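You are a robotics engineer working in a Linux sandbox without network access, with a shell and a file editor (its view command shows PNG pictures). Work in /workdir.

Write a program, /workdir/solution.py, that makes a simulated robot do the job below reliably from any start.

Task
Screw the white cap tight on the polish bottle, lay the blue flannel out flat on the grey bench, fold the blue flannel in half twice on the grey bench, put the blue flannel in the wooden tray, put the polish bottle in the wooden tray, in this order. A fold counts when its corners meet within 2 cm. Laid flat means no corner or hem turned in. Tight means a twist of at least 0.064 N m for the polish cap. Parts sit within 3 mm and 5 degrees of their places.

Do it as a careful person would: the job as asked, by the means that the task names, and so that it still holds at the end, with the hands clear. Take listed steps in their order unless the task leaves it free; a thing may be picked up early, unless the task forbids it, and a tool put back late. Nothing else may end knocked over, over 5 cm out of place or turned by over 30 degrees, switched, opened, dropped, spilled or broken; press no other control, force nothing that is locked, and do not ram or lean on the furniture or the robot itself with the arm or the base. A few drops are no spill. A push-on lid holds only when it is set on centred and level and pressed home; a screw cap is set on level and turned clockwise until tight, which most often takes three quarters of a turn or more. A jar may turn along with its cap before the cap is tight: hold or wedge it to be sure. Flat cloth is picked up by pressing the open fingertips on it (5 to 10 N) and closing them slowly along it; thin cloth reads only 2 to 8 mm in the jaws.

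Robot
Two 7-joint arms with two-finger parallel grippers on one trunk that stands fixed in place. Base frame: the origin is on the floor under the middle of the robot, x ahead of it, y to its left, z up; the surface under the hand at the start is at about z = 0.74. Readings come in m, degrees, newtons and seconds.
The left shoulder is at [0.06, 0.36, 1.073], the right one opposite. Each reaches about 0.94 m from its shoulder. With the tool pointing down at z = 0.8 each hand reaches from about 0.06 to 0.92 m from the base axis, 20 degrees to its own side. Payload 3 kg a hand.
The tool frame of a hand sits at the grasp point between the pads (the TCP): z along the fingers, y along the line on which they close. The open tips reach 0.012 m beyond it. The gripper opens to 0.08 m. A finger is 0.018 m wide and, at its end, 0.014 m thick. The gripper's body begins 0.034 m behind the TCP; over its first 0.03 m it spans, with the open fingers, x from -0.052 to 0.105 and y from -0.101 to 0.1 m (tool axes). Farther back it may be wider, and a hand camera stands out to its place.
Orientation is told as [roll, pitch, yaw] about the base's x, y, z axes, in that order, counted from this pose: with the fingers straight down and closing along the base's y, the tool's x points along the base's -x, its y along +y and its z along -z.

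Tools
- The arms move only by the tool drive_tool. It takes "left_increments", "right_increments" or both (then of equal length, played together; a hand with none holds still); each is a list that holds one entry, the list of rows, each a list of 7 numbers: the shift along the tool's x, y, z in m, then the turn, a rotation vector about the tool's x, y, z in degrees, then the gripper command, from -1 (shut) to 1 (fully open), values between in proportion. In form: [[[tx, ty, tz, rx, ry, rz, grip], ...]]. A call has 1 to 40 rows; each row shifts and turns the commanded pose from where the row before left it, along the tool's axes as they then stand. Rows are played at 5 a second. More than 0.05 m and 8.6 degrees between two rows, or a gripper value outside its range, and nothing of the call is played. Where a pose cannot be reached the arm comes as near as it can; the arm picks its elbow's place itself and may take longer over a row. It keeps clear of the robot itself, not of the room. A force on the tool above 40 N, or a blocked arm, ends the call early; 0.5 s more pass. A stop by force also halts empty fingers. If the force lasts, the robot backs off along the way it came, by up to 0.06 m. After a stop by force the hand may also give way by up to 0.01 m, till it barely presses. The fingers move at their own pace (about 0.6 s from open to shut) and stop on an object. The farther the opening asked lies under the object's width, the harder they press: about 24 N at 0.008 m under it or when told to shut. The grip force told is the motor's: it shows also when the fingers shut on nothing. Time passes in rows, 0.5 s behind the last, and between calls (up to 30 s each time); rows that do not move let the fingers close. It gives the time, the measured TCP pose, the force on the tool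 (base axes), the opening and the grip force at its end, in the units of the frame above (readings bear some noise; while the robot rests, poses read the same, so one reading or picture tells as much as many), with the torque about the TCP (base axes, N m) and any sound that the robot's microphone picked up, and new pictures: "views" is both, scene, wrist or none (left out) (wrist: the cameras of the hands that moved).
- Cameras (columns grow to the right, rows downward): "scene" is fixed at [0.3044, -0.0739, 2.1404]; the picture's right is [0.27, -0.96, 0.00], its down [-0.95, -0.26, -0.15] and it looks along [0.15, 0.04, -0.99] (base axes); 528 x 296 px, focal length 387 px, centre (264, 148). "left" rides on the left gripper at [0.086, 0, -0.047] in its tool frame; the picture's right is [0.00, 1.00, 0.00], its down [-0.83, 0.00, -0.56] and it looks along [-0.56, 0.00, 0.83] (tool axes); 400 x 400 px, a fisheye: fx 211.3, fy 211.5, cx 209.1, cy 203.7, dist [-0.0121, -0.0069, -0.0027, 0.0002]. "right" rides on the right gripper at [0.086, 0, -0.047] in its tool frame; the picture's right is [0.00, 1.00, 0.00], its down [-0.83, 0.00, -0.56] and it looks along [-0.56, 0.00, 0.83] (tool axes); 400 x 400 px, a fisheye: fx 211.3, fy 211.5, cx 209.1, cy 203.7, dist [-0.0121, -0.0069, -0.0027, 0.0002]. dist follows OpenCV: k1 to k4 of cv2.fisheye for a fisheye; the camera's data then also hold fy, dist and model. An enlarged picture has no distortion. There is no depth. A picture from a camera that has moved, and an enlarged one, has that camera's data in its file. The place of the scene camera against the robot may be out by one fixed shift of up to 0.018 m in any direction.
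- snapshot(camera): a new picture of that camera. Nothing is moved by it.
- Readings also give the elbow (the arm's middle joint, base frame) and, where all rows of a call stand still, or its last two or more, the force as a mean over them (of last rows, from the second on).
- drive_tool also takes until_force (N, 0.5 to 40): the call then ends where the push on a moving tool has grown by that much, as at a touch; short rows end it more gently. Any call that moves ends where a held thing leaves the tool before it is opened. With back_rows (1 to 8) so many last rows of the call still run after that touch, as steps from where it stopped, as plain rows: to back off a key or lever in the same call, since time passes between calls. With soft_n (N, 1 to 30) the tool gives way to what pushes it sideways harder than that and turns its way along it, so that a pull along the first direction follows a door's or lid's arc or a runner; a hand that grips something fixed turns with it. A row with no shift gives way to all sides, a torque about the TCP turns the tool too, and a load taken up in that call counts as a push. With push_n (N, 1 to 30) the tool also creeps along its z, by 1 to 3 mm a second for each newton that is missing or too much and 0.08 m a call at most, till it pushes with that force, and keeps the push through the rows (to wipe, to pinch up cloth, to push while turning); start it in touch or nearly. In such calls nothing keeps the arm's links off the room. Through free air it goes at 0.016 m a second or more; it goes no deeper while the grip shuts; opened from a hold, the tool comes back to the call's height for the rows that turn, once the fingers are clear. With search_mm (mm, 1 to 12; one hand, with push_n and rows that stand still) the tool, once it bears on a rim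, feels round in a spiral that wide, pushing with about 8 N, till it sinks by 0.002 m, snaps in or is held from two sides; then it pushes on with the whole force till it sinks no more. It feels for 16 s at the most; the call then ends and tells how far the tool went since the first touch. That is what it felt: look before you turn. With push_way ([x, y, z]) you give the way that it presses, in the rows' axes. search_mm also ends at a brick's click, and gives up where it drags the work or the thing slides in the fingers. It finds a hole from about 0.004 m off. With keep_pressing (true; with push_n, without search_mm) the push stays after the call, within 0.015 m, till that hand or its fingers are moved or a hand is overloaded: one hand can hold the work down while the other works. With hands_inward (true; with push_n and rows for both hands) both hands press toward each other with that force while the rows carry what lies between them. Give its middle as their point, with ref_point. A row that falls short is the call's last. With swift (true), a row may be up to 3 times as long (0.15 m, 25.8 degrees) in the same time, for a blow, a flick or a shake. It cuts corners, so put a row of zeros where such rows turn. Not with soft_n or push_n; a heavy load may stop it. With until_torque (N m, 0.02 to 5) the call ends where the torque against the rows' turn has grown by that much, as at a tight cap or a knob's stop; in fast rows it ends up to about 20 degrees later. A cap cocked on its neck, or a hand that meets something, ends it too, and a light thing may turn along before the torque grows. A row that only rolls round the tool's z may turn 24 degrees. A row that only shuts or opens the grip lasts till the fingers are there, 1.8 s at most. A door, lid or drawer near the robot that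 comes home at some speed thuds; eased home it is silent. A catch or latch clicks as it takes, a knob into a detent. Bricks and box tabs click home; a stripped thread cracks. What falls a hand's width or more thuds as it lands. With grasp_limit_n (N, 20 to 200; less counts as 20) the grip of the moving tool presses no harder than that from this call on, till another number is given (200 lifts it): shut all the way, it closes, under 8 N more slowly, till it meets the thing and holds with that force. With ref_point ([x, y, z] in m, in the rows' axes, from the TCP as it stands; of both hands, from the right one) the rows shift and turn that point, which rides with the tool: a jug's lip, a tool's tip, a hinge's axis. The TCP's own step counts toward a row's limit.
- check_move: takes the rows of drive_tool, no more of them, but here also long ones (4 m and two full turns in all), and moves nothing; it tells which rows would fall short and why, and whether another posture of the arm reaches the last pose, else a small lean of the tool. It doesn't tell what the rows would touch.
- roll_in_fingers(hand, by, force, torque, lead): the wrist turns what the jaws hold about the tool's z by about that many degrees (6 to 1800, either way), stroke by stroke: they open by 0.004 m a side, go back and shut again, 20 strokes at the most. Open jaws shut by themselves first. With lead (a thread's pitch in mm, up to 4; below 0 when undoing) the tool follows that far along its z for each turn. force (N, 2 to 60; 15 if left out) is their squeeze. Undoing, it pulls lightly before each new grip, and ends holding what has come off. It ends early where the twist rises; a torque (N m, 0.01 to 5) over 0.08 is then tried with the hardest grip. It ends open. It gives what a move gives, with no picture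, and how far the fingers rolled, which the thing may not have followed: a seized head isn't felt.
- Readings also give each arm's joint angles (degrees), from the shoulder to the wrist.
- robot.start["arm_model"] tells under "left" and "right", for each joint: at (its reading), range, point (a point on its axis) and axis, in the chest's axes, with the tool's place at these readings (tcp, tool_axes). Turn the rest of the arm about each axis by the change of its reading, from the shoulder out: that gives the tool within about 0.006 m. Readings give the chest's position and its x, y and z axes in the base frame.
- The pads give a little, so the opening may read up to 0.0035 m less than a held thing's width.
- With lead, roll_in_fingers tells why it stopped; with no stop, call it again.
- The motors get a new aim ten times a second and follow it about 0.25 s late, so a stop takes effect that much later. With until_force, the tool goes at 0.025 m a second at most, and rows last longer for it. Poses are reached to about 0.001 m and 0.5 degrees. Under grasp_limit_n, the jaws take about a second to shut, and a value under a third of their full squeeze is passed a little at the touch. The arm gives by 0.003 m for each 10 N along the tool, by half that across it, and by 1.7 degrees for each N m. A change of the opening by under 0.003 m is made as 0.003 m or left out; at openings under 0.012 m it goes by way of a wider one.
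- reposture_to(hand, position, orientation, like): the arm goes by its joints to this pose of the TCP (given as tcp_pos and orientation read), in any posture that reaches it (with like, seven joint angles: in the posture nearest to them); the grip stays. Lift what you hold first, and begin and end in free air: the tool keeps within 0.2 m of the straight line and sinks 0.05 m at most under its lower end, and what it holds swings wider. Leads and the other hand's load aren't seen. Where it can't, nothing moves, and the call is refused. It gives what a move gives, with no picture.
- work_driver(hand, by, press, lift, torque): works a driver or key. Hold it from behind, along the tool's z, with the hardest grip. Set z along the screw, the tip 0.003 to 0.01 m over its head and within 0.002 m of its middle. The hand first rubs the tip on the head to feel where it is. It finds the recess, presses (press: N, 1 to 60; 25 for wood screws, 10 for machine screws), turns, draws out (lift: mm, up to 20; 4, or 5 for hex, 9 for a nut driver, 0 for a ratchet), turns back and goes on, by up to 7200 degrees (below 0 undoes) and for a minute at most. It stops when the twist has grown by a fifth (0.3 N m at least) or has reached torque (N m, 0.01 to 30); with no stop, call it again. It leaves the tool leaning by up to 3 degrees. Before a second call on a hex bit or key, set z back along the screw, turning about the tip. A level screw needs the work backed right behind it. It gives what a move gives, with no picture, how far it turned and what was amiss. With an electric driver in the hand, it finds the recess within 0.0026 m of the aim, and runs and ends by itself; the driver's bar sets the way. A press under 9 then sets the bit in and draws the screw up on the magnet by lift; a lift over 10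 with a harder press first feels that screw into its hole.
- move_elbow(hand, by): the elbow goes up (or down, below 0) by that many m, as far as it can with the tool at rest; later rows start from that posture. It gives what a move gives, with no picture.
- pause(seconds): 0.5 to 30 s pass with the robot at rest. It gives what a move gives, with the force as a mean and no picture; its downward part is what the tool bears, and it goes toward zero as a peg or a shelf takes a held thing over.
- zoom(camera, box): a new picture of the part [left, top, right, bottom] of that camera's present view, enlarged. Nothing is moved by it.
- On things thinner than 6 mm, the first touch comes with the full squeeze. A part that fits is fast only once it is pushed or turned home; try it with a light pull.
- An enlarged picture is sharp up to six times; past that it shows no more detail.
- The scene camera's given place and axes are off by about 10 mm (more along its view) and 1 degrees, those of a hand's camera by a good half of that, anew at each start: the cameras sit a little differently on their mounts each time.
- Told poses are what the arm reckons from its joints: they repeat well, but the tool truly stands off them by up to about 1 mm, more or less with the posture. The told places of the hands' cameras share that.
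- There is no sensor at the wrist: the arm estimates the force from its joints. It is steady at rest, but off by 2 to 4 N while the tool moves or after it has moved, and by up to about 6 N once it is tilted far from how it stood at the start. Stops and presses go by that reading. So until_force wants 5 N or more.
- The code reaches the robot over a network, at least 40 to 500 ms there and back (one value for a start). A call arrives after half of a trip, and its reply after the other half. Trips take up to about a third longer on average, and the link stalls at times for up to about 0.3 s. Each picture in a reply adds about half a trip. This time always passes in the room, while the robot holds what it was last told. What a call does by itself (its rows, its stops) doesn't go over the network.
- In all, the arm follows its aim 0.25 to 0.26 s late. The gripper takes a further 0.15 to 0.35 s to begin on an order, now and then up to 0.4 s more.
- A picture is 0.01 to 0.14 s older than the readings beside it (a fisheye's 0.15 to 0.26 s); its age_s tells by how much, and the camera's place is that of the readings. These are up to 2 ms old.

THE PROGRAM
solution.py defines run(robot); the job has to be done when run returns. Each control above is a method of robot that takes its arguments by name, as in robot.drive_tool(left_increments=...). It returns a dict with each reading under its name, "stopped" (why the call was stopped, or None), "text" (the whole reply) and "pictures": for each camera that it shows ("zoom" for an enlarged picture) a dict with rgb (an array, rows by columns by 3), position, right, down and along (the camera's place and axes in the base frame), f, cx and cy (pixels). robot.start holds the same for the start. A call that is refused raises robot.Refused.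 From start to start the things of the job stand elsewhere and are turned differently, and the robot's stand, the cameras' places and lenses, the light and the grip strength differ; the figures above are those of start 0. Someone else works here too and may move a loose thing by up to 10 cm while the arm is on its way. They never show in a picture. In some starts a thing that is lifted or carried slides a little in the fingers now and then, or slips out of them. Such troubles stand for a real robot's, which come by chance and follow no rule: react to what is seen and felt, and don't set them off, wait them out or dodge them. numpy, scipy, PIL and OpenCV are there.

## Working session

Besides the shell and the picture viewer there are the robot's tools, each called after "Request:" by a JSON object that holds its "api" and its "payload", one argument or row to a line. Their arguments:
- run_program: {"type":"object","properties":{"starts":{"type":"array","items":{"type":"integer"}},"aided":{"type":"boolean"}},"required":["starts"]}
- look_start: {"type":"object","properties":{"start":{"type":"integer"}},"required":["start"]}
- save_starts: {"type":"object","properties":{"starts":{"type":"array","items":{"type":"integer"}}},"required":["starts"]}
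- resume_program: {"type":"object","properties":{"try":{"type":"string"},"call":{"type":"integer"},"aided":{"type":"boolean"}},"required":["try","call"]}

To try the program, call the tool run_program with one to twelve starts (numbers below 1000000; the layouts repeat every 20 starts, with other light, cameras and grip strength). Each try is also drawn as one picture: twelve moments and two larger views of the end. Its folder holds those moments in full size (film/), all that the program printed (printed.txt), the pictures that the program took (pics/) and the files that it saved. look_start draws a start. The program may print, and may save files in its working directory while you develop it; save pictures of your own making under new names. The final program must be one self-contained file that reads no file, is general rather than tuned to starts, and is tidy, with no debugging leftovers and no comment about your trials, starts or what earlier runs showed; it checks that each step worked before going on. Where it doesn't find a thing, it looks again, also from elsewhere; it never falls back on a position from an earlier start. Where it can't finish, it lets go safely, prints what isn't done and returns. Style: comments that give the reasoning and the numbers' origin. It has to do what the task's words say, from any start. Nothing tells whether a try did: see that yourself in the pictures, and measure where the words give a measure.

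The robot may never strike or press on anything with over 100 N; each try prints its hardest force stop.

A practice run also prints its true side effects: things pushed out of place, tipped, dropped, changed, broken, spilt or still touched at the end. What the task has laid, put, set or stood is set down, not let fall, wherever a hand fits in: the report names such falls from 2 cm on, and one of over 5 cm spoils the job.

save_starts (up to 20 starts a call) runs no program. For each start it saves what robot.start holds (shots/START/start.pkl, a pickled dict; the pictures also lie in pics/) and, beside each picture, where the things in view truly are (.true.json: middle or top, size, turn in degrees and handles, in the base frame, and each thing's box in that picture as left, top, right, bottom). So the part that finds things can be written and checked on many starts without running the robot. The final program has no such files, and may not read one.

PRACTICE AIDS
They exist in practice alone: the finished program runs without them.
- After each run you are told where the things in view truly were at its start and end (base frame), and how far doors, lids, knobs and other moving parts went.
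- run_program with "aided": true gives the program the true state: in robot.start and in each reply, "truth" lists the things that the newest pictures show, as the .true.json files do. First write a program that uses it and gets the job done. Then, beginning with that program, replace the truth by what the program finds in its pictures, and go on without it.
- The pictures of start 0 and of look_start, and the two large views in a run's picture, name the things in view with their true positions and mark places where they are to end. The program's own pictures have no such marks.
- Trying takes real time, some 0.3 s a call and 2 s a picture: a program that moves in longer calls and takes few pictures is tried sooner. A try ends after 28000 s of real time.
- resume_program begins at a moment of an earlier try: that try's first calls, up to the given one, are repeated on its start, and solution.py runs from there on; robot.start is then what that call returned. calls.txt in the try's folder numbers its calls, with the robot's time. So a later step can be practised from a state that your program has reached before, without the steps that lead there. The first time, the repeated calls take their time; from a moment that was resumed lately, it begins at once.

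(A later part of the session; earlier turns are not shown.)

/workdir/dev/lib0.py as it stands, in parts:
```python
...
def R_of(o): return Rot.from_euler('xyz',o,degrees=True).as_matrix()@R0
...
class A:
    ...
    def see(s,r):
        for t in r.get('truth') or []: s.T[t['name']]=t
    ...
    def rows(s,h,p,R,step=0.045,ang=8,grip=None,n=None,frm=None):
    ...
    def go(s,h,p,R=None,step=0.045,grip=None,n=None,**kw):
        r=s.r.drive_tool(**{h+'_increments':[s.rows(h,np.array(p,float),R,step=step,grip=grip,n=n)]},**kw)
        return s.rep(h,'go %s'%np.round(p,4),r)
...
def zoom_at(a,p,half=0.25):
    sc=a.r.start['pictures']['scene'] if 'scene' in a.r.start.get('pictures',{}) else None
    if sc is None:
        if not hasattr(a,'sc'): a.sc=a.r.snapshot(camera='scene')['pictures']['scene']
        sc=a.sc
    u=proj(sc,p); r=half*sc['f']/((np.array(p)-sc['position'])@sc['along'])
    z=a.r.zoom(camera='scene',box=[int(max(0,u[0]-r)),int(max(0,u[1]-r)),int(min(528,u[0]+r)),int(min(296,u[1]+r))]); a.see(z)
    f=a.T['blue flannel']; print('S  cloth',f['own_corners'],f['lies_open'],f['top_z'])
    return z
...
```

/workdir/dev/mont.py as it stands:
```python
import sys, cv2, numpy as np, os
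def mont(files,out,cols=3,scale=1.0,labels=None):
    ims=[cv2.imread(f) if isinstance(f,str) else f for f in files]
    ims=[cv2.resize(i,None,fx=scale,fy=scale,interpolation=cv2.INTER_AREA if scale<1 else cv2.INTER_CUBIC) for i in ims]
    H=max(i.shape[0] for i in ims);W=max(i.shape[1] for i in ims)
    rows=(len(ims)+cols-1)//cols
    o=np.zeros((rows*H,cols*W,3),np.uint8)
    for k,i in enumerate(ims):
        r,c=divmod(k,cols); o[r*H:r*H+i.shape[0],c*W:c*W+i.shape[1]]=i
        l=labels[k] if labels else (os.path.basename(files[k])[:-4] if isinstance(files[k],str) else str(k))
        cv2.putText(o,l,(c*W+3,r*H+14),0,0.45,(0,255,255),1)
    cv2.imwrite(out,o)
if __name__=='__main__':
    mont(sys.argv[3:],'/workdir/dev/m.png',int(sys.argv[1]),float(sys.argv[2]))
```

```bash
cd /workdir; d=$(ls -d runs/* | tail -1); cut -c1-230 $d/log.txt; cd $d/pics; python3 /workdir/dev/mont.py 4 0.75 $(ls *.png | grep -v ^000 | sort)
```

```text
go [ 0.6984 -0.3387  0.86  ] right [0.6978, -0.3391, 0.8609] [0.1, 0.0, -10.0] F [-2.4, 0.0, 3.0] T [-0.14, -0.23, -0.15] w 0.03 0.0 t 1.6 None 
go [ 0.6984 -0.3387  0.765 ] right [0.6992, -0.3385, 0.7646] [0.1, -0.1, -10.0] F [-0.5, 0.3, 1.3] T [-0.04, 0.01, 0.0] w 0.03 0.1 t 2.7 None 
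go [ 0.6984 -0.3387  0.745 ] right [0.6993, -0.3387, 0.7541] [0.1, -0.1, -10.0] F [-1.1, 0.3, 2.2] T [-0.18, 0.09, 0.08] w 0.03 0.2 t 4.3 stopped in row 4 (right hand): the force on the tool changed by as much as was asked; the co
raw right [0.6996, -0.3383, 0.7538] [0.2, -0.1, -9.8] F [-1.1, 0.1, 7.4] T [0.0, -0.13, -0.03] w 0.002 12.0 t 7.5 None 
go [ 0.6984 -0.3387  0.8   ] right [0.697, -0.3388, 0.7962] [-0.2, 0.0, -9.8] F [-0.8, -1.1, 1.2] T [-0.01, -0.11, -0.14] w 0.002 12.3 t 8.7 None 
go [ 0.62 -0.33  1.25] right [0.6222, -0.3287, 1.2509] [-0.1, 0.1, -0.5] F [-1.1, 0.7, -0.5] T [-0.18, -0.22, 0.05] w 0.002 12.5 t 12.5 None 
go [0.55 0.05 1.1 ] left [0.5496, 0.0497, 1.1002] [0.2, 0.0, 0.1] F [0.4, 0.4, -0.5] T [-0.17, 0.05, 0.08] w 0.08 0.1 t 14.1 None 
go [0.55 0.05 1.1 ] left [0.5506, 0.0503, 1.0996] [-50.3, -0.2, -0.1] F [1.8, -0.5, 1.5] T [0.16, 0.26, 0.42] w 0.08 0.1 t 16.1 None 
S  cloth [[0.637, -0.376, 0.785], [0.528, -0.256, 0.93], [0.644, -0.321, 1.23], [0.589, -0.353, 0.947]] 0.12 1.255
go [ 0.78 -0.33  1.16] right [0.7799, -0.3294, 1.162] [-0.2, 0.1, -0.5] F [-2.3, 0.1, 1.3] T [0.02, -0.36, -0.04] w 0.002 12.5 t 19.0 None 
go [ 0.6  -0.33  0.86] right [0.6005, -0.3302, 0.8585] [-0.2, 0.2, -0.1] F [-2.6, -0.9, 1.0] T [-0.05, -0.07, 0.14] w 0.002 12.6 t 22.8 None 
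go [ 0.42 -0.33  0.77] right [0.4198, -0.3301, 0.7702] [-0.2, 0.1, -0.1] F [-1.4, 0.4, 1.5] T [0.0, -0.13, 0.06] w 0.002 12.4 t 24.8 None 
raw right [0.4201, -0.3301, 0.7703] [-0.2, 0.2, -0.1] F [-1.4, 0.8, 1.5] T [-0.05, -0.11, 0.07] w 0.04 0.1 t 26.2 None 
go [ 0.42 -0.33  0.95] right [0.4194, -0.3297, 0.9494] [-0.2, 0.1, -0.1] F [-1.6, -0.7, -0.3] T [0.09, -0.06, -0.03] w 0.04 0.0 t 27.6 None 
go [ 0.35 -0.6   1.05] right [0.3488, -0.6, 1.0505] [0.1, 0.1, 0.0] F [-1.3, 1.1, 0.3] T [-0.25, 0.01, -0.11] w 0.04 0.1 t 29.6 None 
S  cloth [[0.712, -0.327, 0.741], [0.581, -0.283, 0.741], [0.432, -0.302, 0.753], [0.584, -0.347, 0.741]] 0.38 0.781
```

View /workdir/dev/m.png

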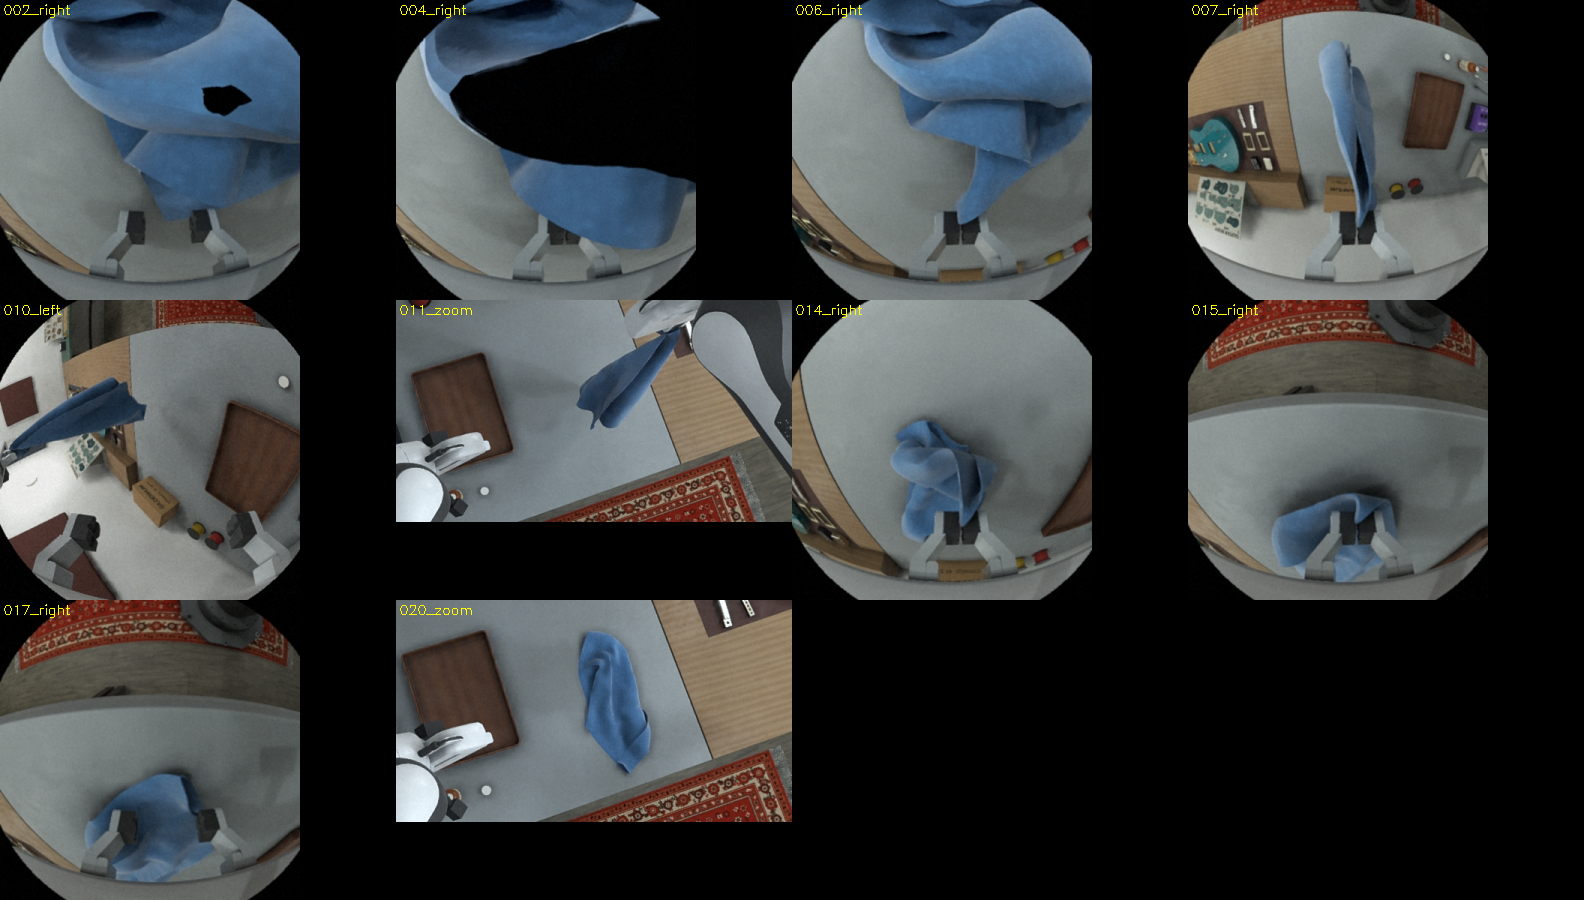

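```bash
cd /workdir; cat dev/lib0.py - > solution.py <<'E'
def run(robot):
    a=A(robot); T=a.T
    out={'start':robot.start}
    c=np.array(T['blue flannel']['centre']); b=np.array(T['polish bottle']['centre']); k=np.array(T['polish cap']['centre']) if 'polish cap' in T else b
    def both(pl,Rl,pr,Rr,**kw):
        n=max(len(a.rows('left',np.array(pl),Rl)),len(a.rows('right',np.array(pr),Rr)))
        r=robot.drive_tool(left_increments=[a.rows('left',np.array(pl),Rl,n=n)+[[0,0,0,0,0,0,1]]],right_increments=[a.rows('right',np.array(pr),Rr,n=n)+[[0,0,0,0,0,0,1]]],**kw); a.last=r; a.see(r); return r
    D=R_of([0,0,0]); V=R_of([0,13,0])
    out['park']=both([0.33,0.5,1.1],D,[0.33,-0.62,1.1],D,views='both')
    out['scz']=zoom_at(a,c,0.17)
    m=(b+k)/2
    out['v1']=both([m[0]-0.02,max(m[1],c[1]+0.42),1.0],D,[c[0]+0.07,c[1],1.0],V,views='wrist')
    out['z1']=[robot.zoom(camera='right',box=bx) for bx in ([110,30,310,230],[110,30,215,135],[205,30,310,135],[110,125,215,230],[205,125,310,230])]
    out['v2']=a.go('right',[c[0]+0.07,c[1]-0.07,1.0],V,views='wrist')
    out['z2']=[robot.zoom(camera='right',box=bx) for bx in ([155,30,355,230],)]
    out['T']=T
    pickle.dump(out,open('data.pkl','wb'))
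E
```

```text
(no output)
```

Request:
{"api": "run_program", "payload": {
  "starts": [20,21,22,23,24,25,26,27,28,29],
  "aided": true
}}

```text
start 20: the program ran to its end; ended at 11 s after 10 calls; force stops 0; side effects: none; picture: runs/011_start20/film.png
truly, at the start (base frame, m): polish bottle middle [0.394, -0.174, 0.792], turned -141.0 degrees; polish cap middle [0.394, -0.019, 0.748], turned 93.0 degrees; blue flannel middle [0.525, -0.335, 0.76], its own corners [[0.427, -0.298, 0.741], [0.526, -0.342, 0.741], [0.657, -0.385, 0.745], [0.472, -0.205, 0.742]], 30% lying open; grey bench top [0.745, 0.118, 0.74], turned -90.0 degrees; care tray top [0.637, -0.014, 0.745], turned -102.0 degrees; black power plug middle [0.513, 0.188, 0.745], turned -170.0 degrees; white power plug middle [0.463, 0.181, 0.745], turned -168.0 degrees; orange patch plug middle [0.413, 0.222, 0.746], turned -160.0 degrees; white power lead middle [0.463, 0.29, 0.742]; wooden tray middle [0.637, -0.014, 0.752], turned -102.0 degrees; black power lead middle [0.513, 0.34, 0.742]; orange patch lead middle [0.413, 0.325, 0.743]; blue patch plug middle [0.363, 0.305, 0.746], turned -162.0 degrees; white power plug middle [0.463, 0.399, 0.745], turned -167.0 degrees
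truly, at the end (base frame, m): polish bottle middle [0.394, -0.174, 0.792], turned -141.0 degrees; polish cap middle [0.394, -0.019, 0.748], turned 93.0 degrees; blue flannel middle [0.525, -0.335, 0.76], its own corners [[0.427, -0.298, 0.741], [0.526, -0.342, 0.741], [0.657, -0.385, 0.745], [0.472, -0.205, 0.742]], 30% lying open; grey bench top [0.745, 0.118, 0.74], turned -90.0 degrees; care tray top [0.637, -0.014, 0.745], turned -102.0 degrees; white power plug middle [0.463, 0.181, 0.745], turned -168.0 degrees; orange patch plug middle [0.413, 0.222, 0.746], turned -160.0 degrees; black power plug middle [0.513, 0.188, 0.745], turned -170.0 degrees; white power lead middle [0.463, 0.29, 0.742]; blue patch plug middle [0.363, 0.305, 0.746], turned -162.0 degrees; orange patch lead middle [0.413, 0.325, 0.743]; wooden tray middle [0.637, -0.014, 0.752], turned -102.0 degrees; black power lead middle [0.513, 0.34, 0.742]; white power plug middle [0.463, 0.399, 0.745], turned -167.0 degrees; orange patch plug middle [0.413, 0.428, 0.746], turned -160.0 degrees; tailpiece middle [0.675, -0.765, 0.747], turned -94.0 degrees

start 21: the program ran to its end; ended at 11 s after 10 calls; force stops 0; side effects: none; picture: runs/011_start21/film.png
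truly, at the start (base frame, m): polish bottle middle [0.41, 0.143, 0.792], turned 175.0 degrees; polish cap middle [0.323, -0.166, 0.748], turned -79.0 degrees; blue flannel middle [0.58, -0.366, 0.763], its own corners [[0.465, -0.386, 0.742], [0.584, -0.436, 0.741], [0.711, -0.37, 0.742], [0.541, -0.248, 0.742]], 26% lying open; grey bench top [0.745, 0.118, 0.74], turned -90.0 degrees; care tray top [0.617, 0.022, 0.745], turned -88.0 degrees; black power plug middle [0.513, 0.188, 0.745], turned -170.0 degrees; white power plug middle [0.463, 0.181, 0.745], turned -168.0 degrees; orange patch plug middle [0.413, 0.222, 0.746], turned -160.0 degrees; white power lead middle [0.463, 0.29, 0.742]; black power lead middle [0.513, 0.34, 0.742]; orange patch lead middle [0.413, 0.325, 0.743]; blue patch plug middle [0.363, 0.305, 0.746], turned -162.0 degrees; wooden tray middle [0.617, 0.022, 0.752], turned -88.0 degrees; white power plug middle [0.463, 0.399, 0.745], turned -167.0 degrees; orange patch plug middle [0.413, 0.428, 0.746], turned -160.0 degrees; pedalboard middle [0.656, 0.485, 0.78], turned -90.0 degrees
truly, at the end (base frame, m): polish bottle middle [0.41, 0.143, 0.792], turned 175.0 degrees; polish cap middle [0.323, -0.166, 0.748], turned -79.0 degrees; blue flannel middle [0.58, -0.366, 0.763], its own corners [[0.465, -0.386, 0.742], [0.584, -0.436, 0.741], [0.711, -0.37, 0.742], [0.541, -0.248, 0.742]], 26% lying open; grey bench top [0.745, 0.118, 0.74], turned -90.0 degrees; care tray top [0.617, 0.022, 0.745], turned -88.0 degrees; white power plug middle [0.463, 0.181, 0.745], turned -168.0 degrees; orange patch plug middle [0.413, 0.222, 0.746], turned -160.0 degrees; black power plug middle [0.513, 0.188, 0.745], turned -170.0 degrees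; blue patch plug middle [0.363, 0.305, 0.746], turned -162.0 degrees; white power lead middle [0.463, 0.29, 0.742]; wooden tray middle [0.617, 0.022, 0.752], turned -88.0 degrees; orange patch lead middle [0.413, 0.325, 0.743]; tailpiece middle [0.675, -0.765, 0.747], turned -94.0 degrees; black power lead middle [0.513, 0.34, 0.742]; pickup ring middle [0.795, -0.748, 0.744], turned -87.0 degrees; white power plug middle [0.463, 0.399, 0.745], turned -167.0 degrees

start 22: the program ran to its end; ended at 9 s after 10 calls; force stops 0; side effects: none; picture: runs/011_start22/film.png
truly, at the start (base frame, m): polish bottle middle [0.516, -0.016, 0.792], turned 176.0 degrees; polish cap middle [0.501, 0.062, 0.748], turned 168.0 degrees; blue flannel middle [0.626, -0.328, 0.762], its own corners [[0.529, -0.381, 0.741], [0.64, -0.358, 0.741], [0.775, -0.292, 0.741], [0.554, -0.228, 0.741]], 30% lying open; grey bench top [0.795, 0.168, 0.74], turned -90.0 degrees; care tray top [0.748, 0.082, 0.745], turned -91.0 degrees; black power plug middle [0.563, 0.238, 0.745], turned -170.0 degrees; wooden tray middle [0.748, 0.082, 0.752], turned -91.0 degrees; white power plug middle [0.513, 0.231, 0.745], turned -168.0 degrees; white power lead middle [0.513, 0.34, 0.742]; orange patch plug middle [0.463, 0.272, 0.746], turned -160.0 degrees; black power lead middle [0.563, 0.39, 0.742]; orange patch lead middle [0.463, 0.375, 0.743]; white power plug middle [0.513, 0.449, 0.745], turned -167.0 degrees; blue patch plug middle [0.413, 0.355, 0.746], turned -162.0 degrees; pedalboard middle [0.706, 0.535, 0.78], turned -90.0 degrees
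truly, at the end (base frame, m): polish bottle middle [0.516, -0.016, 0.792], turned 176.0 degrees; polish cap middle [0.501, 0.062, 0.748], turned 168.0 degrees; blue flannel middle [0.626, -0.328, 0.762], its own corners [[0.529, -0.381, 0.741], [0.64, -0.358, 0.741], [0.775, -0.292, 0.741], [0.554, -0.228, 0.741]], 30% lying open; grey bench top [0.795, 0.168, 0.74], turned -90.0 degrees; care tray top [0.748, 0.082, 0.745], turned -91.0 degrees; white power plug middle [0.513, 0.231, 0.745], turned -168.0 degrees; black power plug middle [0.563, 0.238, 0.745], turned -170.0 degrees; orange patch plug middle [0.463, 0.272, 0.746], turned -160.0 degrees; white power lead middle [0.513, 0.34, 0.742]; wooden tray middle [0.748, 0.082, 0.752], turned -91.0 degrees; blue patch plug middle [0.413, 0.355, 0.746], turned -162.0 degrees; orange patch lead middle [0.463, 0.375, 0.743]; black power lead middle [0.563, 0.39, 0.742]; tailpiece middle [0.725, -0.715, 0.747], turned -94.0 degrees; pickup ring middle [0.845, -0.698, 0.744], turned -87.0 degrees; white power plug middle [0.513, 0.449, 0.745], turned -167.0 degrees

start 23: the program ran to its end; ended at 10 s after 10 calls; force stops 0; side effects: none; picture: runs/011_start23/film.png
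truly, at the start (base frame, m): polish bottle middle [0.44, 0.303, 0.792], turned -131.0 degrees; polish cap middle [0.459, -0.03, 0.748], turned -88.0 degrees; blue flannel middle [0.628, -0.258, 0.763], its own corners [[0.536, -0.249, 0.741], [0.633, -0.282, 0.741], [0.773, -0.258, 0.741], [0.571, -0.129, 0.742]], 29% lying open; grey bench top [0.845, 0.218, 0.74], turned -90.0 degrees; care tray top [0.712, 0.104, 0.745], turned -87.0 degrees; white power plug middle [0.563, 0.281, 0.745], turned -168.0 degrees; black power plug middle [0.613, 0.288, 0.745], turned -170.0 degrees; orange patch plug middle [0.513, 0.322, 0.746], turned -160.0 degrees; white power lead middle [0.563, 0.39, 0.742]; orange patch lead middle [0.513, 0.425, 0.743]; blue patch plug middle [0.463, 0.405, 0.746], turned -162.0 degrees; black power lead middle [0.613, 0.44, 0.742]; wooden tray middle [0.712, 0.104, 0.752], turned -87.0 degrees; white power plug middle [0.563, 0.499, 0.745], turned -167.0 degrees; orange patch plug middle [0.513, 0.528, 0.746], turned -160.0 degrees; black power plug middle [0.563, 0.578, 0.745], turned -170.0 degrees
truly, at the end (base frame, m): polish bottle middle [0.44, 0.303, 0.792], turned -131.0 degrees; polish cap middle [0.459, -0.03, 0.748], turned -88.0 degrees; blue flannel middle [0.628, -0.258, 0.763], its own corners [[0.536, -0.249, 0.741], [0.633, -0.282, 0.741], [0.773, -0.258, 0.741], [0.571, -0.129, 0.742]], 29% lying open; grey bench top [0.845, 0.218, 0.74], turned -90.0 degrees; care tray top [0.712, 0.104, 0.745], turned -87.0 degrees; white power plug middle [0.563, 0.281, 0.745], turned -168.0 degrees; orange patch plug middle [0.513, 0.322, 0.746], turned -160.0 degrees; black power plug middle [0.613, 0.288, 0.745], turned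 -170.0 degrees; blue patch plug middle [0.463, 0.405, 0.746], turned -162.0 degrees; white power lead middle [0.563, 0.39, 0.742]; orange patch lead middle [0.513, 0.425, 0.743]; wooden tray middle [0.712, 0.104, 0.752], turned -87.0 degrees; black power lead middle [0.613, 0.44, 0.742]; tailpiece middle [0.775, -0.665, 0.747], turned -94.0 degrees; white power plug middle [0.563, 0.499, 0.745], turned -167.0 degrees; orange patch plug middle [0.513, 0.528, 0.746], turned -160.0 degrees

start 24: the program ran to its end; ended at 8 s after 10 calls; force stops 0; side effects: none; picture: runs/011_start24/film.png
truly, at the start (base frame, m): polish bottle middle [0.369, -0.094, 0.792], turned 57.0 degrees; polish cap middle [0.367, -0.018, 0.748], turned -88.0 degrees; blue flannel middle [0.528, -0.339, 0.76], its own corners [[0.443, -0.304, 0.741], [0.52, -0.339, 0.741], [0.641, -0.416, 0.741], [0.529, -0.196, 0.742]], 27% lying open; grey bench top [0.745, 0.118, 0.74], turned -90.0 degrees; care tray top [0.617, -0.018, 0.745], turned -87.0 degrees; black power plug middle [0.513, 0.188, 0.745], turned -170.0 degrees; white power plug middle [0.463, 0.181, 0.745], turned -168.0 degrees; orange patch plug middle [0.413, 0.222, 0.746], turned -160.0 degrees; white power lead middle [0.463, 0.29, 0.742]; wooden tray middle [0.617, -0.018, 0.752], turned -87.0 degrees; black power lead middle [0.513, 0.34, 0.742]; orange patch lead middle [0.413, 0.325, 0.743]; blue patch plug middle [0.363, 0.305, 0.746], turned -162.0 degrees; white power plug middle [0.463, 0.399, 0.745], turned -167.0 degrees; orange patch plug middle [0.413, 0.428, 0.746], turned -160.0 degrees
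truly, at the end (base frame, m): polish bottle middle [0.369, -0.094, 0.792], turned 57.0 degrees; polish cap middle [0.367, -0.018, 0.748], turned -88.0 degrees; blue flannel middle [0.528, -0.339, 0.76], its own corners [[0.443, -0.304, 0.741], [0.52, -0.339, 0.741], [0.641, -0.416, 0.741], [0.529, -0.196, 0.742]], 27% lying open; grey bench top [0.745, 0.118, 0.74], turned -90.0 degrees; care tray top [0.617, -0.018, 0.745], turned -87.0 degrees; white power plug middle [0.463, 0.181, 0.745], turned -168.0 degrees; orange patch plug middle [0.413, 0.222, 0.746], turned -160.0 degrees; black power plug middle [0.513, 0.188, 0.745], turned -170.0 degrees; blue patch plug middle [0.363, 0.305, 0.746], turned -162.0 degrees; white power lead middle [0.463, 0.29, 0.742]; orange patch lead middle [0.413, 0.325, 0.743]; wooden tray middle [0.617, -0.018, 0.752], turned -87.0 degrees; black power lead middle [0.513, 0.34, 0.742]; white power plug middle [0.463, 0.399, 0.745], turned -167.0 degrees; orange patch plug middle [0.413, 0.428, 0.746], turned -160.0 degrees; tailpiece middle [0.675, -0.765, 0.747], turned -94.0 degrees

start 25: the program ran to its end; ended at 12 s after 10 calls; force stops 0; side effects: none; picture: runs/011_start25/film.png
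truly, at the start (base frame, m): polish bottle middle [0.4, 0.237, 0.792], turned 36.0 degrees; polish cap middle [0.41, 0.013, 0.748], turned 6.0 degrees; blue flannel middle [0.506, -0.22, 0.761], its own corners [[0.414, -0.228, 0.741], [0.495, -0.26, 0.741], [0.653, -0.213, 0.742], [0.443, -0.087, 0.741]], 26% lying open; grey bench top [0.695, 0.268, 0.74], turned -90.0 degrees; care tray top [0.633, 0.154, 0.745], turned -90.0 degrees; black power plug middle [0.463, 0.338, 0.745], turned -170.0 degrees; white power plug middle [0.413, 0.331, 0.745], turned -168.0 degrees; orange patch plug middle [0.363, 0.372, 0.746], turned -160.0 degrees; white power lead middle [0.413, 0.44, 0.742]; black power lead middle [0.463, 0.49, 0.742]; orange patch lead middle [0.363, 0.475, 0.743]; blue patch plug middle [0.313, 0.455, 0.746], turned -162.0 degrees; wooden tray middle [0.633, 0.154, 0.752], turned -90.0 degrees; white power plug middle [0.413, 0.549, 0.745], turned -167.0 degrees; orange patch plug middle [0.363, 0.578, 0.746], turned -160.0 degrees
truly, at the end (base frame, m): polish bottle middle [0.4, 0.237, 0.792], turned 36.0 degrees; polish cap middle [0.41, 0.013, 0.748], turned 6.0 degrees; blue flannel middle [0.506, -0.22, 0.761], its own corners [[0.414, -0.228, 0.741], [0.495, -0.26, 0.741], [0.653, -0.213, 0.742], [0.443, -0.087, 0.741]], 26% lying open; grey bench top [0.695, 0.268, 0.74], turned -90.0 degrees; care tray top [0.633, 0.154, 0.745], turned -90.0 degrees; white power plug middle [0.413, 0.331, 0.745], turned -168.0 degrees; black power plug middle [0.463, 0.338, 0.745], turned -170.0 degrees; orange patch plug middle [0.363, 0.372, 0.746], turned -160.0 degrees; white power lead middle [0.413, 0.44, 0.742]; wooden tray middle [0.633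, 0.154, 0.752], turned -90.0 degrees; blue patch plug middle [0.313, 0.455, 0.746], turned -162.0 degrees; orange patch lead middle [0.363, 0.475, 0.743]; black power lead middle [0.463, 0.49, 0.742]; tailpiece middle [0.625, -0.615, 0.747], turned -94.0 degrees; pickup ring middle [0.745, -0.598, 0.744], turned -87.0 degrees; white power plug middle [0.413, 0.549, 0.745], turned -167.0 degrees

start 26: the program ran to its end; ended at 12 s after 10 calls; force stops 0; side effects: none; picture: runs/011_start26/film.png
truly, at the start (base frame, m): polish bottle middle [0.388, -0.249, 0.792], turned -69.0 degrees; polish cap middle [0.295, 0.136, 0.748], turned -64.0 degrees; blue flannel middle [0.446, -0.411, 0.761], its own corners [[0.353, -0.383, 0.741], [0.434, -0.452, 0.741], [0.58, -0.476, 0.741], [0.445, -0.323, 0.742]], 27% lying open; grey bench top [0.695, 0.068, 0.74], turned -90.0 degrees; care tray top [0.506, -0.062, 0.745], turned -84.0 degrees; white power plug middle [0.413, 0.131, 0.745], turned -168.0 degrees; black power plug middle [0.463, 0.138, 0.745], turned -170.0 degrees; wooden tray middle [0.506, -0.062, 0.752], turned -84.0 degrees; orange patch plug middle [0.363, 0.172, 0.746], turned -160.0 degrees; white power lead middle [0.413, 0.24, 0.742]; blue patch plug middle [0.313, 0.255, 0.746], turned -162.0 degrees; orange patch lead middle [0.363, 0.275, 0.743]; black power lead middle [0.463, 0.29, 0.742]; white power plug middle [0.413, 0.349, 0.745], turned -167.0 degrees
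truly, at the end (base frame, m): polish bottle middle [0.388, -0.249, 0.792], turned -69.0 degrees; polish cap middle [0.295, 0.136, 0.748], turned -64.0 degrees; blue flannel middle [0.446, -0.411, 0.761], its own corners [[0.353, -0.383, 0.741], [0.434, -0.452, 0.741], [0.58, -0.476, 0.741], [0.445, -0.323, 0.742]], 27% lying open; grey bench top [0.695, 0.068, 0.74], turned -90.0 degrees; care tray top [0.506, -0.062, 0.745], turned -84.0 degrees; white power plug middle [0.413, 0.131, 0.745], turned -168.0 degrees; orange patch plug middle [0.363, 0.172, 0.746], turned -160.0 degrees; black power plug middle [0.463, 0.138, 0.745], turned -170.0 degrees; wooden tray middle [0.506, -0.062, 0.752], turned -84.0 degrees; white power lead middle [0.413, 0.24, 0.742]; blue patch plug middle [0.313, 0.255, 0.746], turned -162.0 degrees; orange patch lead middle [0.363, 0.275, 0.743]; black power lead middle [0.463, 0.29, 0.742]; tailpiece middle [0.625, -0.815, 0.747], turned -94.0 degrees; white power plug middle [0.413, 0.349, 0.745], turned -167.0 degrees; orange patch plug middle [0.363, 0.378, 0.746], turned -160.0 degrees

start 27: the program ran to its end; ended at 10 s after 10 calls; force stops 0; side effects: none; picture: runs/011_start27/film.png
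truly, at the start (base frame, m): polish bottle middle [0.481, -0.01, 0.792], turned -101.0 degrees; polish cap middle [0.36, 0.113, 0.748], turned 0.0 degrees; blue flannel middle [0.601, -0.403, 0.761], its own corners [[0.482, -0.393, 0.741], [0.585, -0.449, 0.741], [0.736, -0.438, 0.741], [0.574, -0.265, 0.741]], 28% lying open; grey bench top [0.745, 0.118, 0.74], turned -90.0 degrees; care tray top [0.717, 0.012, 0.745], turned -79.0 degrees; black power plug middle [0.513, 0.188, 0.745], turned -170.0 degrees; white power plug middle [0.463, 0.181, 0.745], turned -168.0 degrees; orange patch plug middle [0.413, 0.222, 0.746], turned -160.0 degrees; white power lead middle [0.463, 0.29, 0.742]; wooden tray middle [0.717, 0.012, 0.752], turned -79.0 degrees; black power lead middle [0.513, 0.34, 0.742]; orange patch lead middle [0.413, 0.325, 0.743]; blue patch plug middle [0.363, 0.305, 0.746], turned -162.0 degrees
truly, at the end (base frame, m): polish bottle middle [0.481, -0.01, 0.792], turned -101.0 degrees; polish cap middle [0.36, 0.113, 0.748], turned 0.0 degrees; blue flannel middle [0.601, -0.403, 0.761], its own corners [[0.482, -0.393, 0.741], [0.585, -0.449, 0.741], [0.736, -0.438, 0.741], [0.574, -0.265, 0.741]], 28% lying open; grey bench top [0.745, 0.118, 0.74], turned -90.0 degrees; care tray top [0.717, 0.012, 0.745], turned -79.0 degrees; white power plug middle [0.463, 0.181, 0.745], turned -168.0 degrees; black power plug middle [0.513, 0.188, 0.745], turned -170.0 degrees; orange patch plug middle [0.413, 0.222, 0.746], turned -160.0 degrees; white power lead middle [0.463, 0.29, 0.742]; blue patch plug middle [0.363, 0.305, 0.746], turned -162.0 degrees; orange patch lead middle [0.413, 0.325, 0.743]; tailpiece middle [0.675, -0.765, 0.747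], turned -94.0 degrees; pickup ring middle [0.795, -0.748, 0.744], turned -87.0 degrees; black power lead middle [0.513, 0.34, 0.742]; wooden tray middle [0.717, 0.012, 0.752], turned -79.0 degrees; white power plug middle [0.463, 0.399, 0.745], turned -167.0 degrees

start 28: the program ran to its end; ended at 11 s after 10 calls; force stops 0; side effects: none; picture: runs/011_start28/film.png
truly, at the start (base frame, m): polish bottle middle [0.403, 0.234, 0.792], turned 45.0 degrees; polish cap middle [0.437, 0.051, 0.748], turned -119.0 degrees; blue flannel middle [0.472, -0.076, 0.764], its own corners [[0.365, -0.058, 0.741], [0.463, -0.117, 0.745], [0.582, -0.109, 0.741], [0.419, 0.05, 0.759]], 26% lying open; grey bench top [0.695, 0.368, 0.74], turned -90.0 degrees; care tray top [0.619, 0.265, 0.745], turned -88.0 degrees; white power plug middle [0.413, 0.431, 0.745], turned -168.0 degrees; black power plug middle [0.463, 0.438, 0.745], turned -170.0 degrees; wooden tray middle [0.619, 0.265, 0.752], turned -88.0 degrees; orange patch plug middle [0.363, 0.472, 0.746], turned -160.0 degrees
truly, at the end (base frame, m): polish bottle middle [0.403, 0.234, 0.792], turned 45.0 degrees; polish cap middle [0.437, 0.051, 0.748], turned -119.0 degrees; blue flannel middle [0.472, -0.076, 0.764], its own corners [[0.365, -0.058, 0.741], [0.463, -0.117, 0.745], [0.582, -0.109, 0.741], [0.419, 0.05, 0.759]], 26% lying open; grey bench top [0.695, 0.368, 0.74], turned -90.0 degrees; care tray top [0.619, 0.265, 0.745], turned -88.0 degrees; white power plug middle [0.413, 0.431, 0.745], turned -168.0 degrees; black power plug middle [0.463, 0.438, 0.745], turned -170.0 degrees; orange patch plug middle [0.363, 0.472, 0.746], turned -160.0 degrees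; white power lead middle [0.413, 0.54, 0.742]; wooden tray middle [0.619, 0.265, 0.752], turned -88.0 degrees; blue patch plug middle [0.313, 0.555, 0.746], turned -162.0 degrees; orange patch lead middle [0.363, 0.575, 0.743]; black power lead middle [0.463, 0.59, 0.742]; white power plug middle [0.413, 0.649, 0.745], turned -167.0 degrees; orange patch plug middle [0.363, 0.678, 0.746], turned -160.0 degrees

start 29: the program ran to its end; ended at 12 s after 10 calls; force stops 0; side effects: none; picture: runs/011_start29/film.png
truly, at the start (base frame, m): polish bottle middle [0.487, 0.132, 0.792], turned -23.0 degrees; polish cap middle [0.476, 0.044, 0.748], turned -137.0 degrees; blue flannel middle [0.569, -0.316, 0.759], its own corners [[0.478, -0.305, 0.741], [0.571, -0.332, 0.741], [0.723, -0.343, 0.741], [0.52, -0.197, 0.744]], 30% lying open; grey bench top [0.795, 0.168, 0.74], turned -90.0 degrees; care tray top [0.721, 0.029, 0.745], turned -92.0 degrees; black power plug middle [0.563, 0.238, 0.745], turned -170.0 degrees; white power plug middle [0.513, 0.231, 0.745], turned -168.0 degrees; orange patch plug middle [0.463, 0.272, 0.746], turned -160.0 degrees; white power lead middle [0.513, 0.34, 0.742]; black power lead middle [0.563, 0.39, 0.742]; orange patch lead middle [0.463, 0.375, 0.743]; blue patch plug middle [0.413, 0.355, 0.746], turned -162.0 degrees; white power plug middle [0.513, 0.449, 0.745], turned -167.0 degrees; wooden tray middle [0.721, 0.029, 0.752], turned -92.0 degrees
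truly, at the end (base frame, m): polish bottle middle [0.487, 0.132, 0.792], turned -23.0 degrees; polish cap middle [0.476, 0.044, 0.748], turned -137.0 degrees; blue flannel middle [0.569, -0.316, 0.759], its own corners [[0.478, -0.305, 0.741], [0.571, -0.332, 0.741], [0.723, -0.343, 0.741], [0.52, -0.197, 0.744]], 30% lying open; grey bench top [0.795, 0.168, 0.74], turned -90.0 degrees; care tray top [0.721, 0.029, 0.745], turned -92.0 degrees; white power plug middle [0.513, 0.231, 0.745], turned -168.0 degrees; black power plug middle [0.563, 0.238, 0.745], turned -170.0 degrees; orange patch plug middle [0.463, 0.272, 0.746], turned -160.0 degrees; white power lead middle [0.513, 0.34, 0.742]; blue patch plug middle [0.413, 0.355, 0.746], turned -162.0 degrees; wooden tray middle [0.721, 0.029, 0.752], turned -92.0 degrees; orange patch lead middle [0.463, 0.375, 0.743]; black power lead middle [0.563, 0.39, 0.742]; tailpiece middle [0.725, -0.715, 0.747], turned -94.0 degrees; white power plug middle [0.513, 0.449, 0.745], turned -167.0 degrees; orange patch plug middle [0.463, 0.478, 0.746], turned -160.0 degrees
```

```bash
cd /workdir; ls -ld --time-style=full-iso runs/*start2?/data.pkl
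```

```text
-rw-r--r-- 1 agent agent 7692025 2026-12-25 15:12:36.187361325 +0000 runs/011_start20/data.pkl
-rw-r--r-- 1 agent agent 7692298 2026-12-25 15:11:50.643359404 +0000 runs/011_start21/data.pkl
-rw-r--r-- 1 agent agent 7691349 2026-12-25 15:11:46.747359240 +0000 runs/011_start22/data.pkl
-rw-r--r-- 1 agent agent 7691679 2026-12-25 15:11:50.055359380 +0000 runs/011_start23/data.pkl
-rw-r--r-- 1 agent agent 7692149 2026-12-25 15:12:33.787361224 +0000 runs/011_start24/data.pkl
-rw-r--r-- 1 agent agent 7692252 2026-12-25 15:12:33.643361218 +0000 runs/011_start25/data.pkl
-rw-r--r-- 1 agent agent 7691989 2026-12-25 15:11:52.712746611 +0000 runs/011_start26/data.pkl
-rw-r--r-- 1 agent agent 7692661 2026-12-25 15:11:49.472902724 +0000 runs/011_start27/data.pkl
-rw-r--r-- 1 agent agent 7691000 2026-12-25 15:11:49.507359357 +0000 runs/011_start28/data.pkl
-rw-r--r-- 1 agent agent 7692118 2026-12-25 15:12:34.263361244 +0000 runs/011_start29/data.pkl
```

```bash
cd /workdir; cat > dev/vis.py <<'E'
import numpy as np, cv2, pickle, glob
def project(pic,P):
    d=np.asarray(P,float)-pic['position']; x=d@pic['right']; y=d@pic['down']; z=d@pic['along']
    if pic.get('model')=='fisheye':
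        r=np.hypot(x,y)+1e-12; t=np.arctan2(r,z); k=pic['dist']; t2=t*t
        td=t*(1+t2*(k[0]+t2*(k[1]+t2*(k[2]+t2*k[3]))))
        return np.stack([pic['cx']+pic['f']*td*x/r,pic['cy']+pic['fy']*td*y/r],-1)
    z=np.maximum(z,1e-6)
    return np.stack([pic['cx']+pic['f']*x/z,pic['cy']+pic['f']*y/z],-1)
def ortho(pics,c,half,res,z=0.742):
    n=int(2*half/res); g=(np.arange(n)-n/2+.5)*res
    X=c[0]-g[:,None]+0*g[None]; Y=c[1]-g[None]+0*g[:,None]
    P=np.stack([X,Y,X*0+z],-1); out=np.zeros((n,n,3),np.uint8)
    for pic in pics:
        u=project(pic,P).astype('f4'); H,W=pic['rgb'].shape[:2]
        ok=(u[...,0]>1)&(u[...,0]<W-2)&(u[...,1]>1)&(u[...,1]<H-2)
        im=cv2.remap(pic['rgb'],u[...,0],u[...,1],cv2.INTER_CUBIC); out[ok]=im[ok]
    return out
def opx(c,half,res,p): n=int(2*half/res); return (int((c[1]-p[1])/res+n/2),int((c[0]-p[0])/res+n/2))
E
cat > dev/t1.py <<'E'
import sys; sys.path.insert(0,'/workdir/dev')
from vis import *; from mont import mont
ims=[];L=[]
for f in sorted(glob.glob(sys.argv[1]+'/data.pkl')):
    d=pickle.load(open(f,'rb')); T=d['T']['blue flannel']; c=np.array(T['centre'])+[0.01,0.01,0]
    im=ortho([z['pictures']['zoom'] for z in d['z1']],c,0.16,0.0008)[:,:,::-1].copy()
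    for i,p in enumerate(T['own_corners']): cv2.circle(im,opx(c,0.16,0.0008,p),9,(0,0,255),1); cv2.putText(im,str(i),tuple(np.add(opx(c,0.16,0.0008,p),9)),0,0.4,(0,0,255))
    ims.append(im);L.append(f.split('/')[-2])
mont(ims,'/workdir/dev/m.png',4,1,L)
E
python3 dev/t1.py 'runs/011_*'
```

```text
(no output)
```

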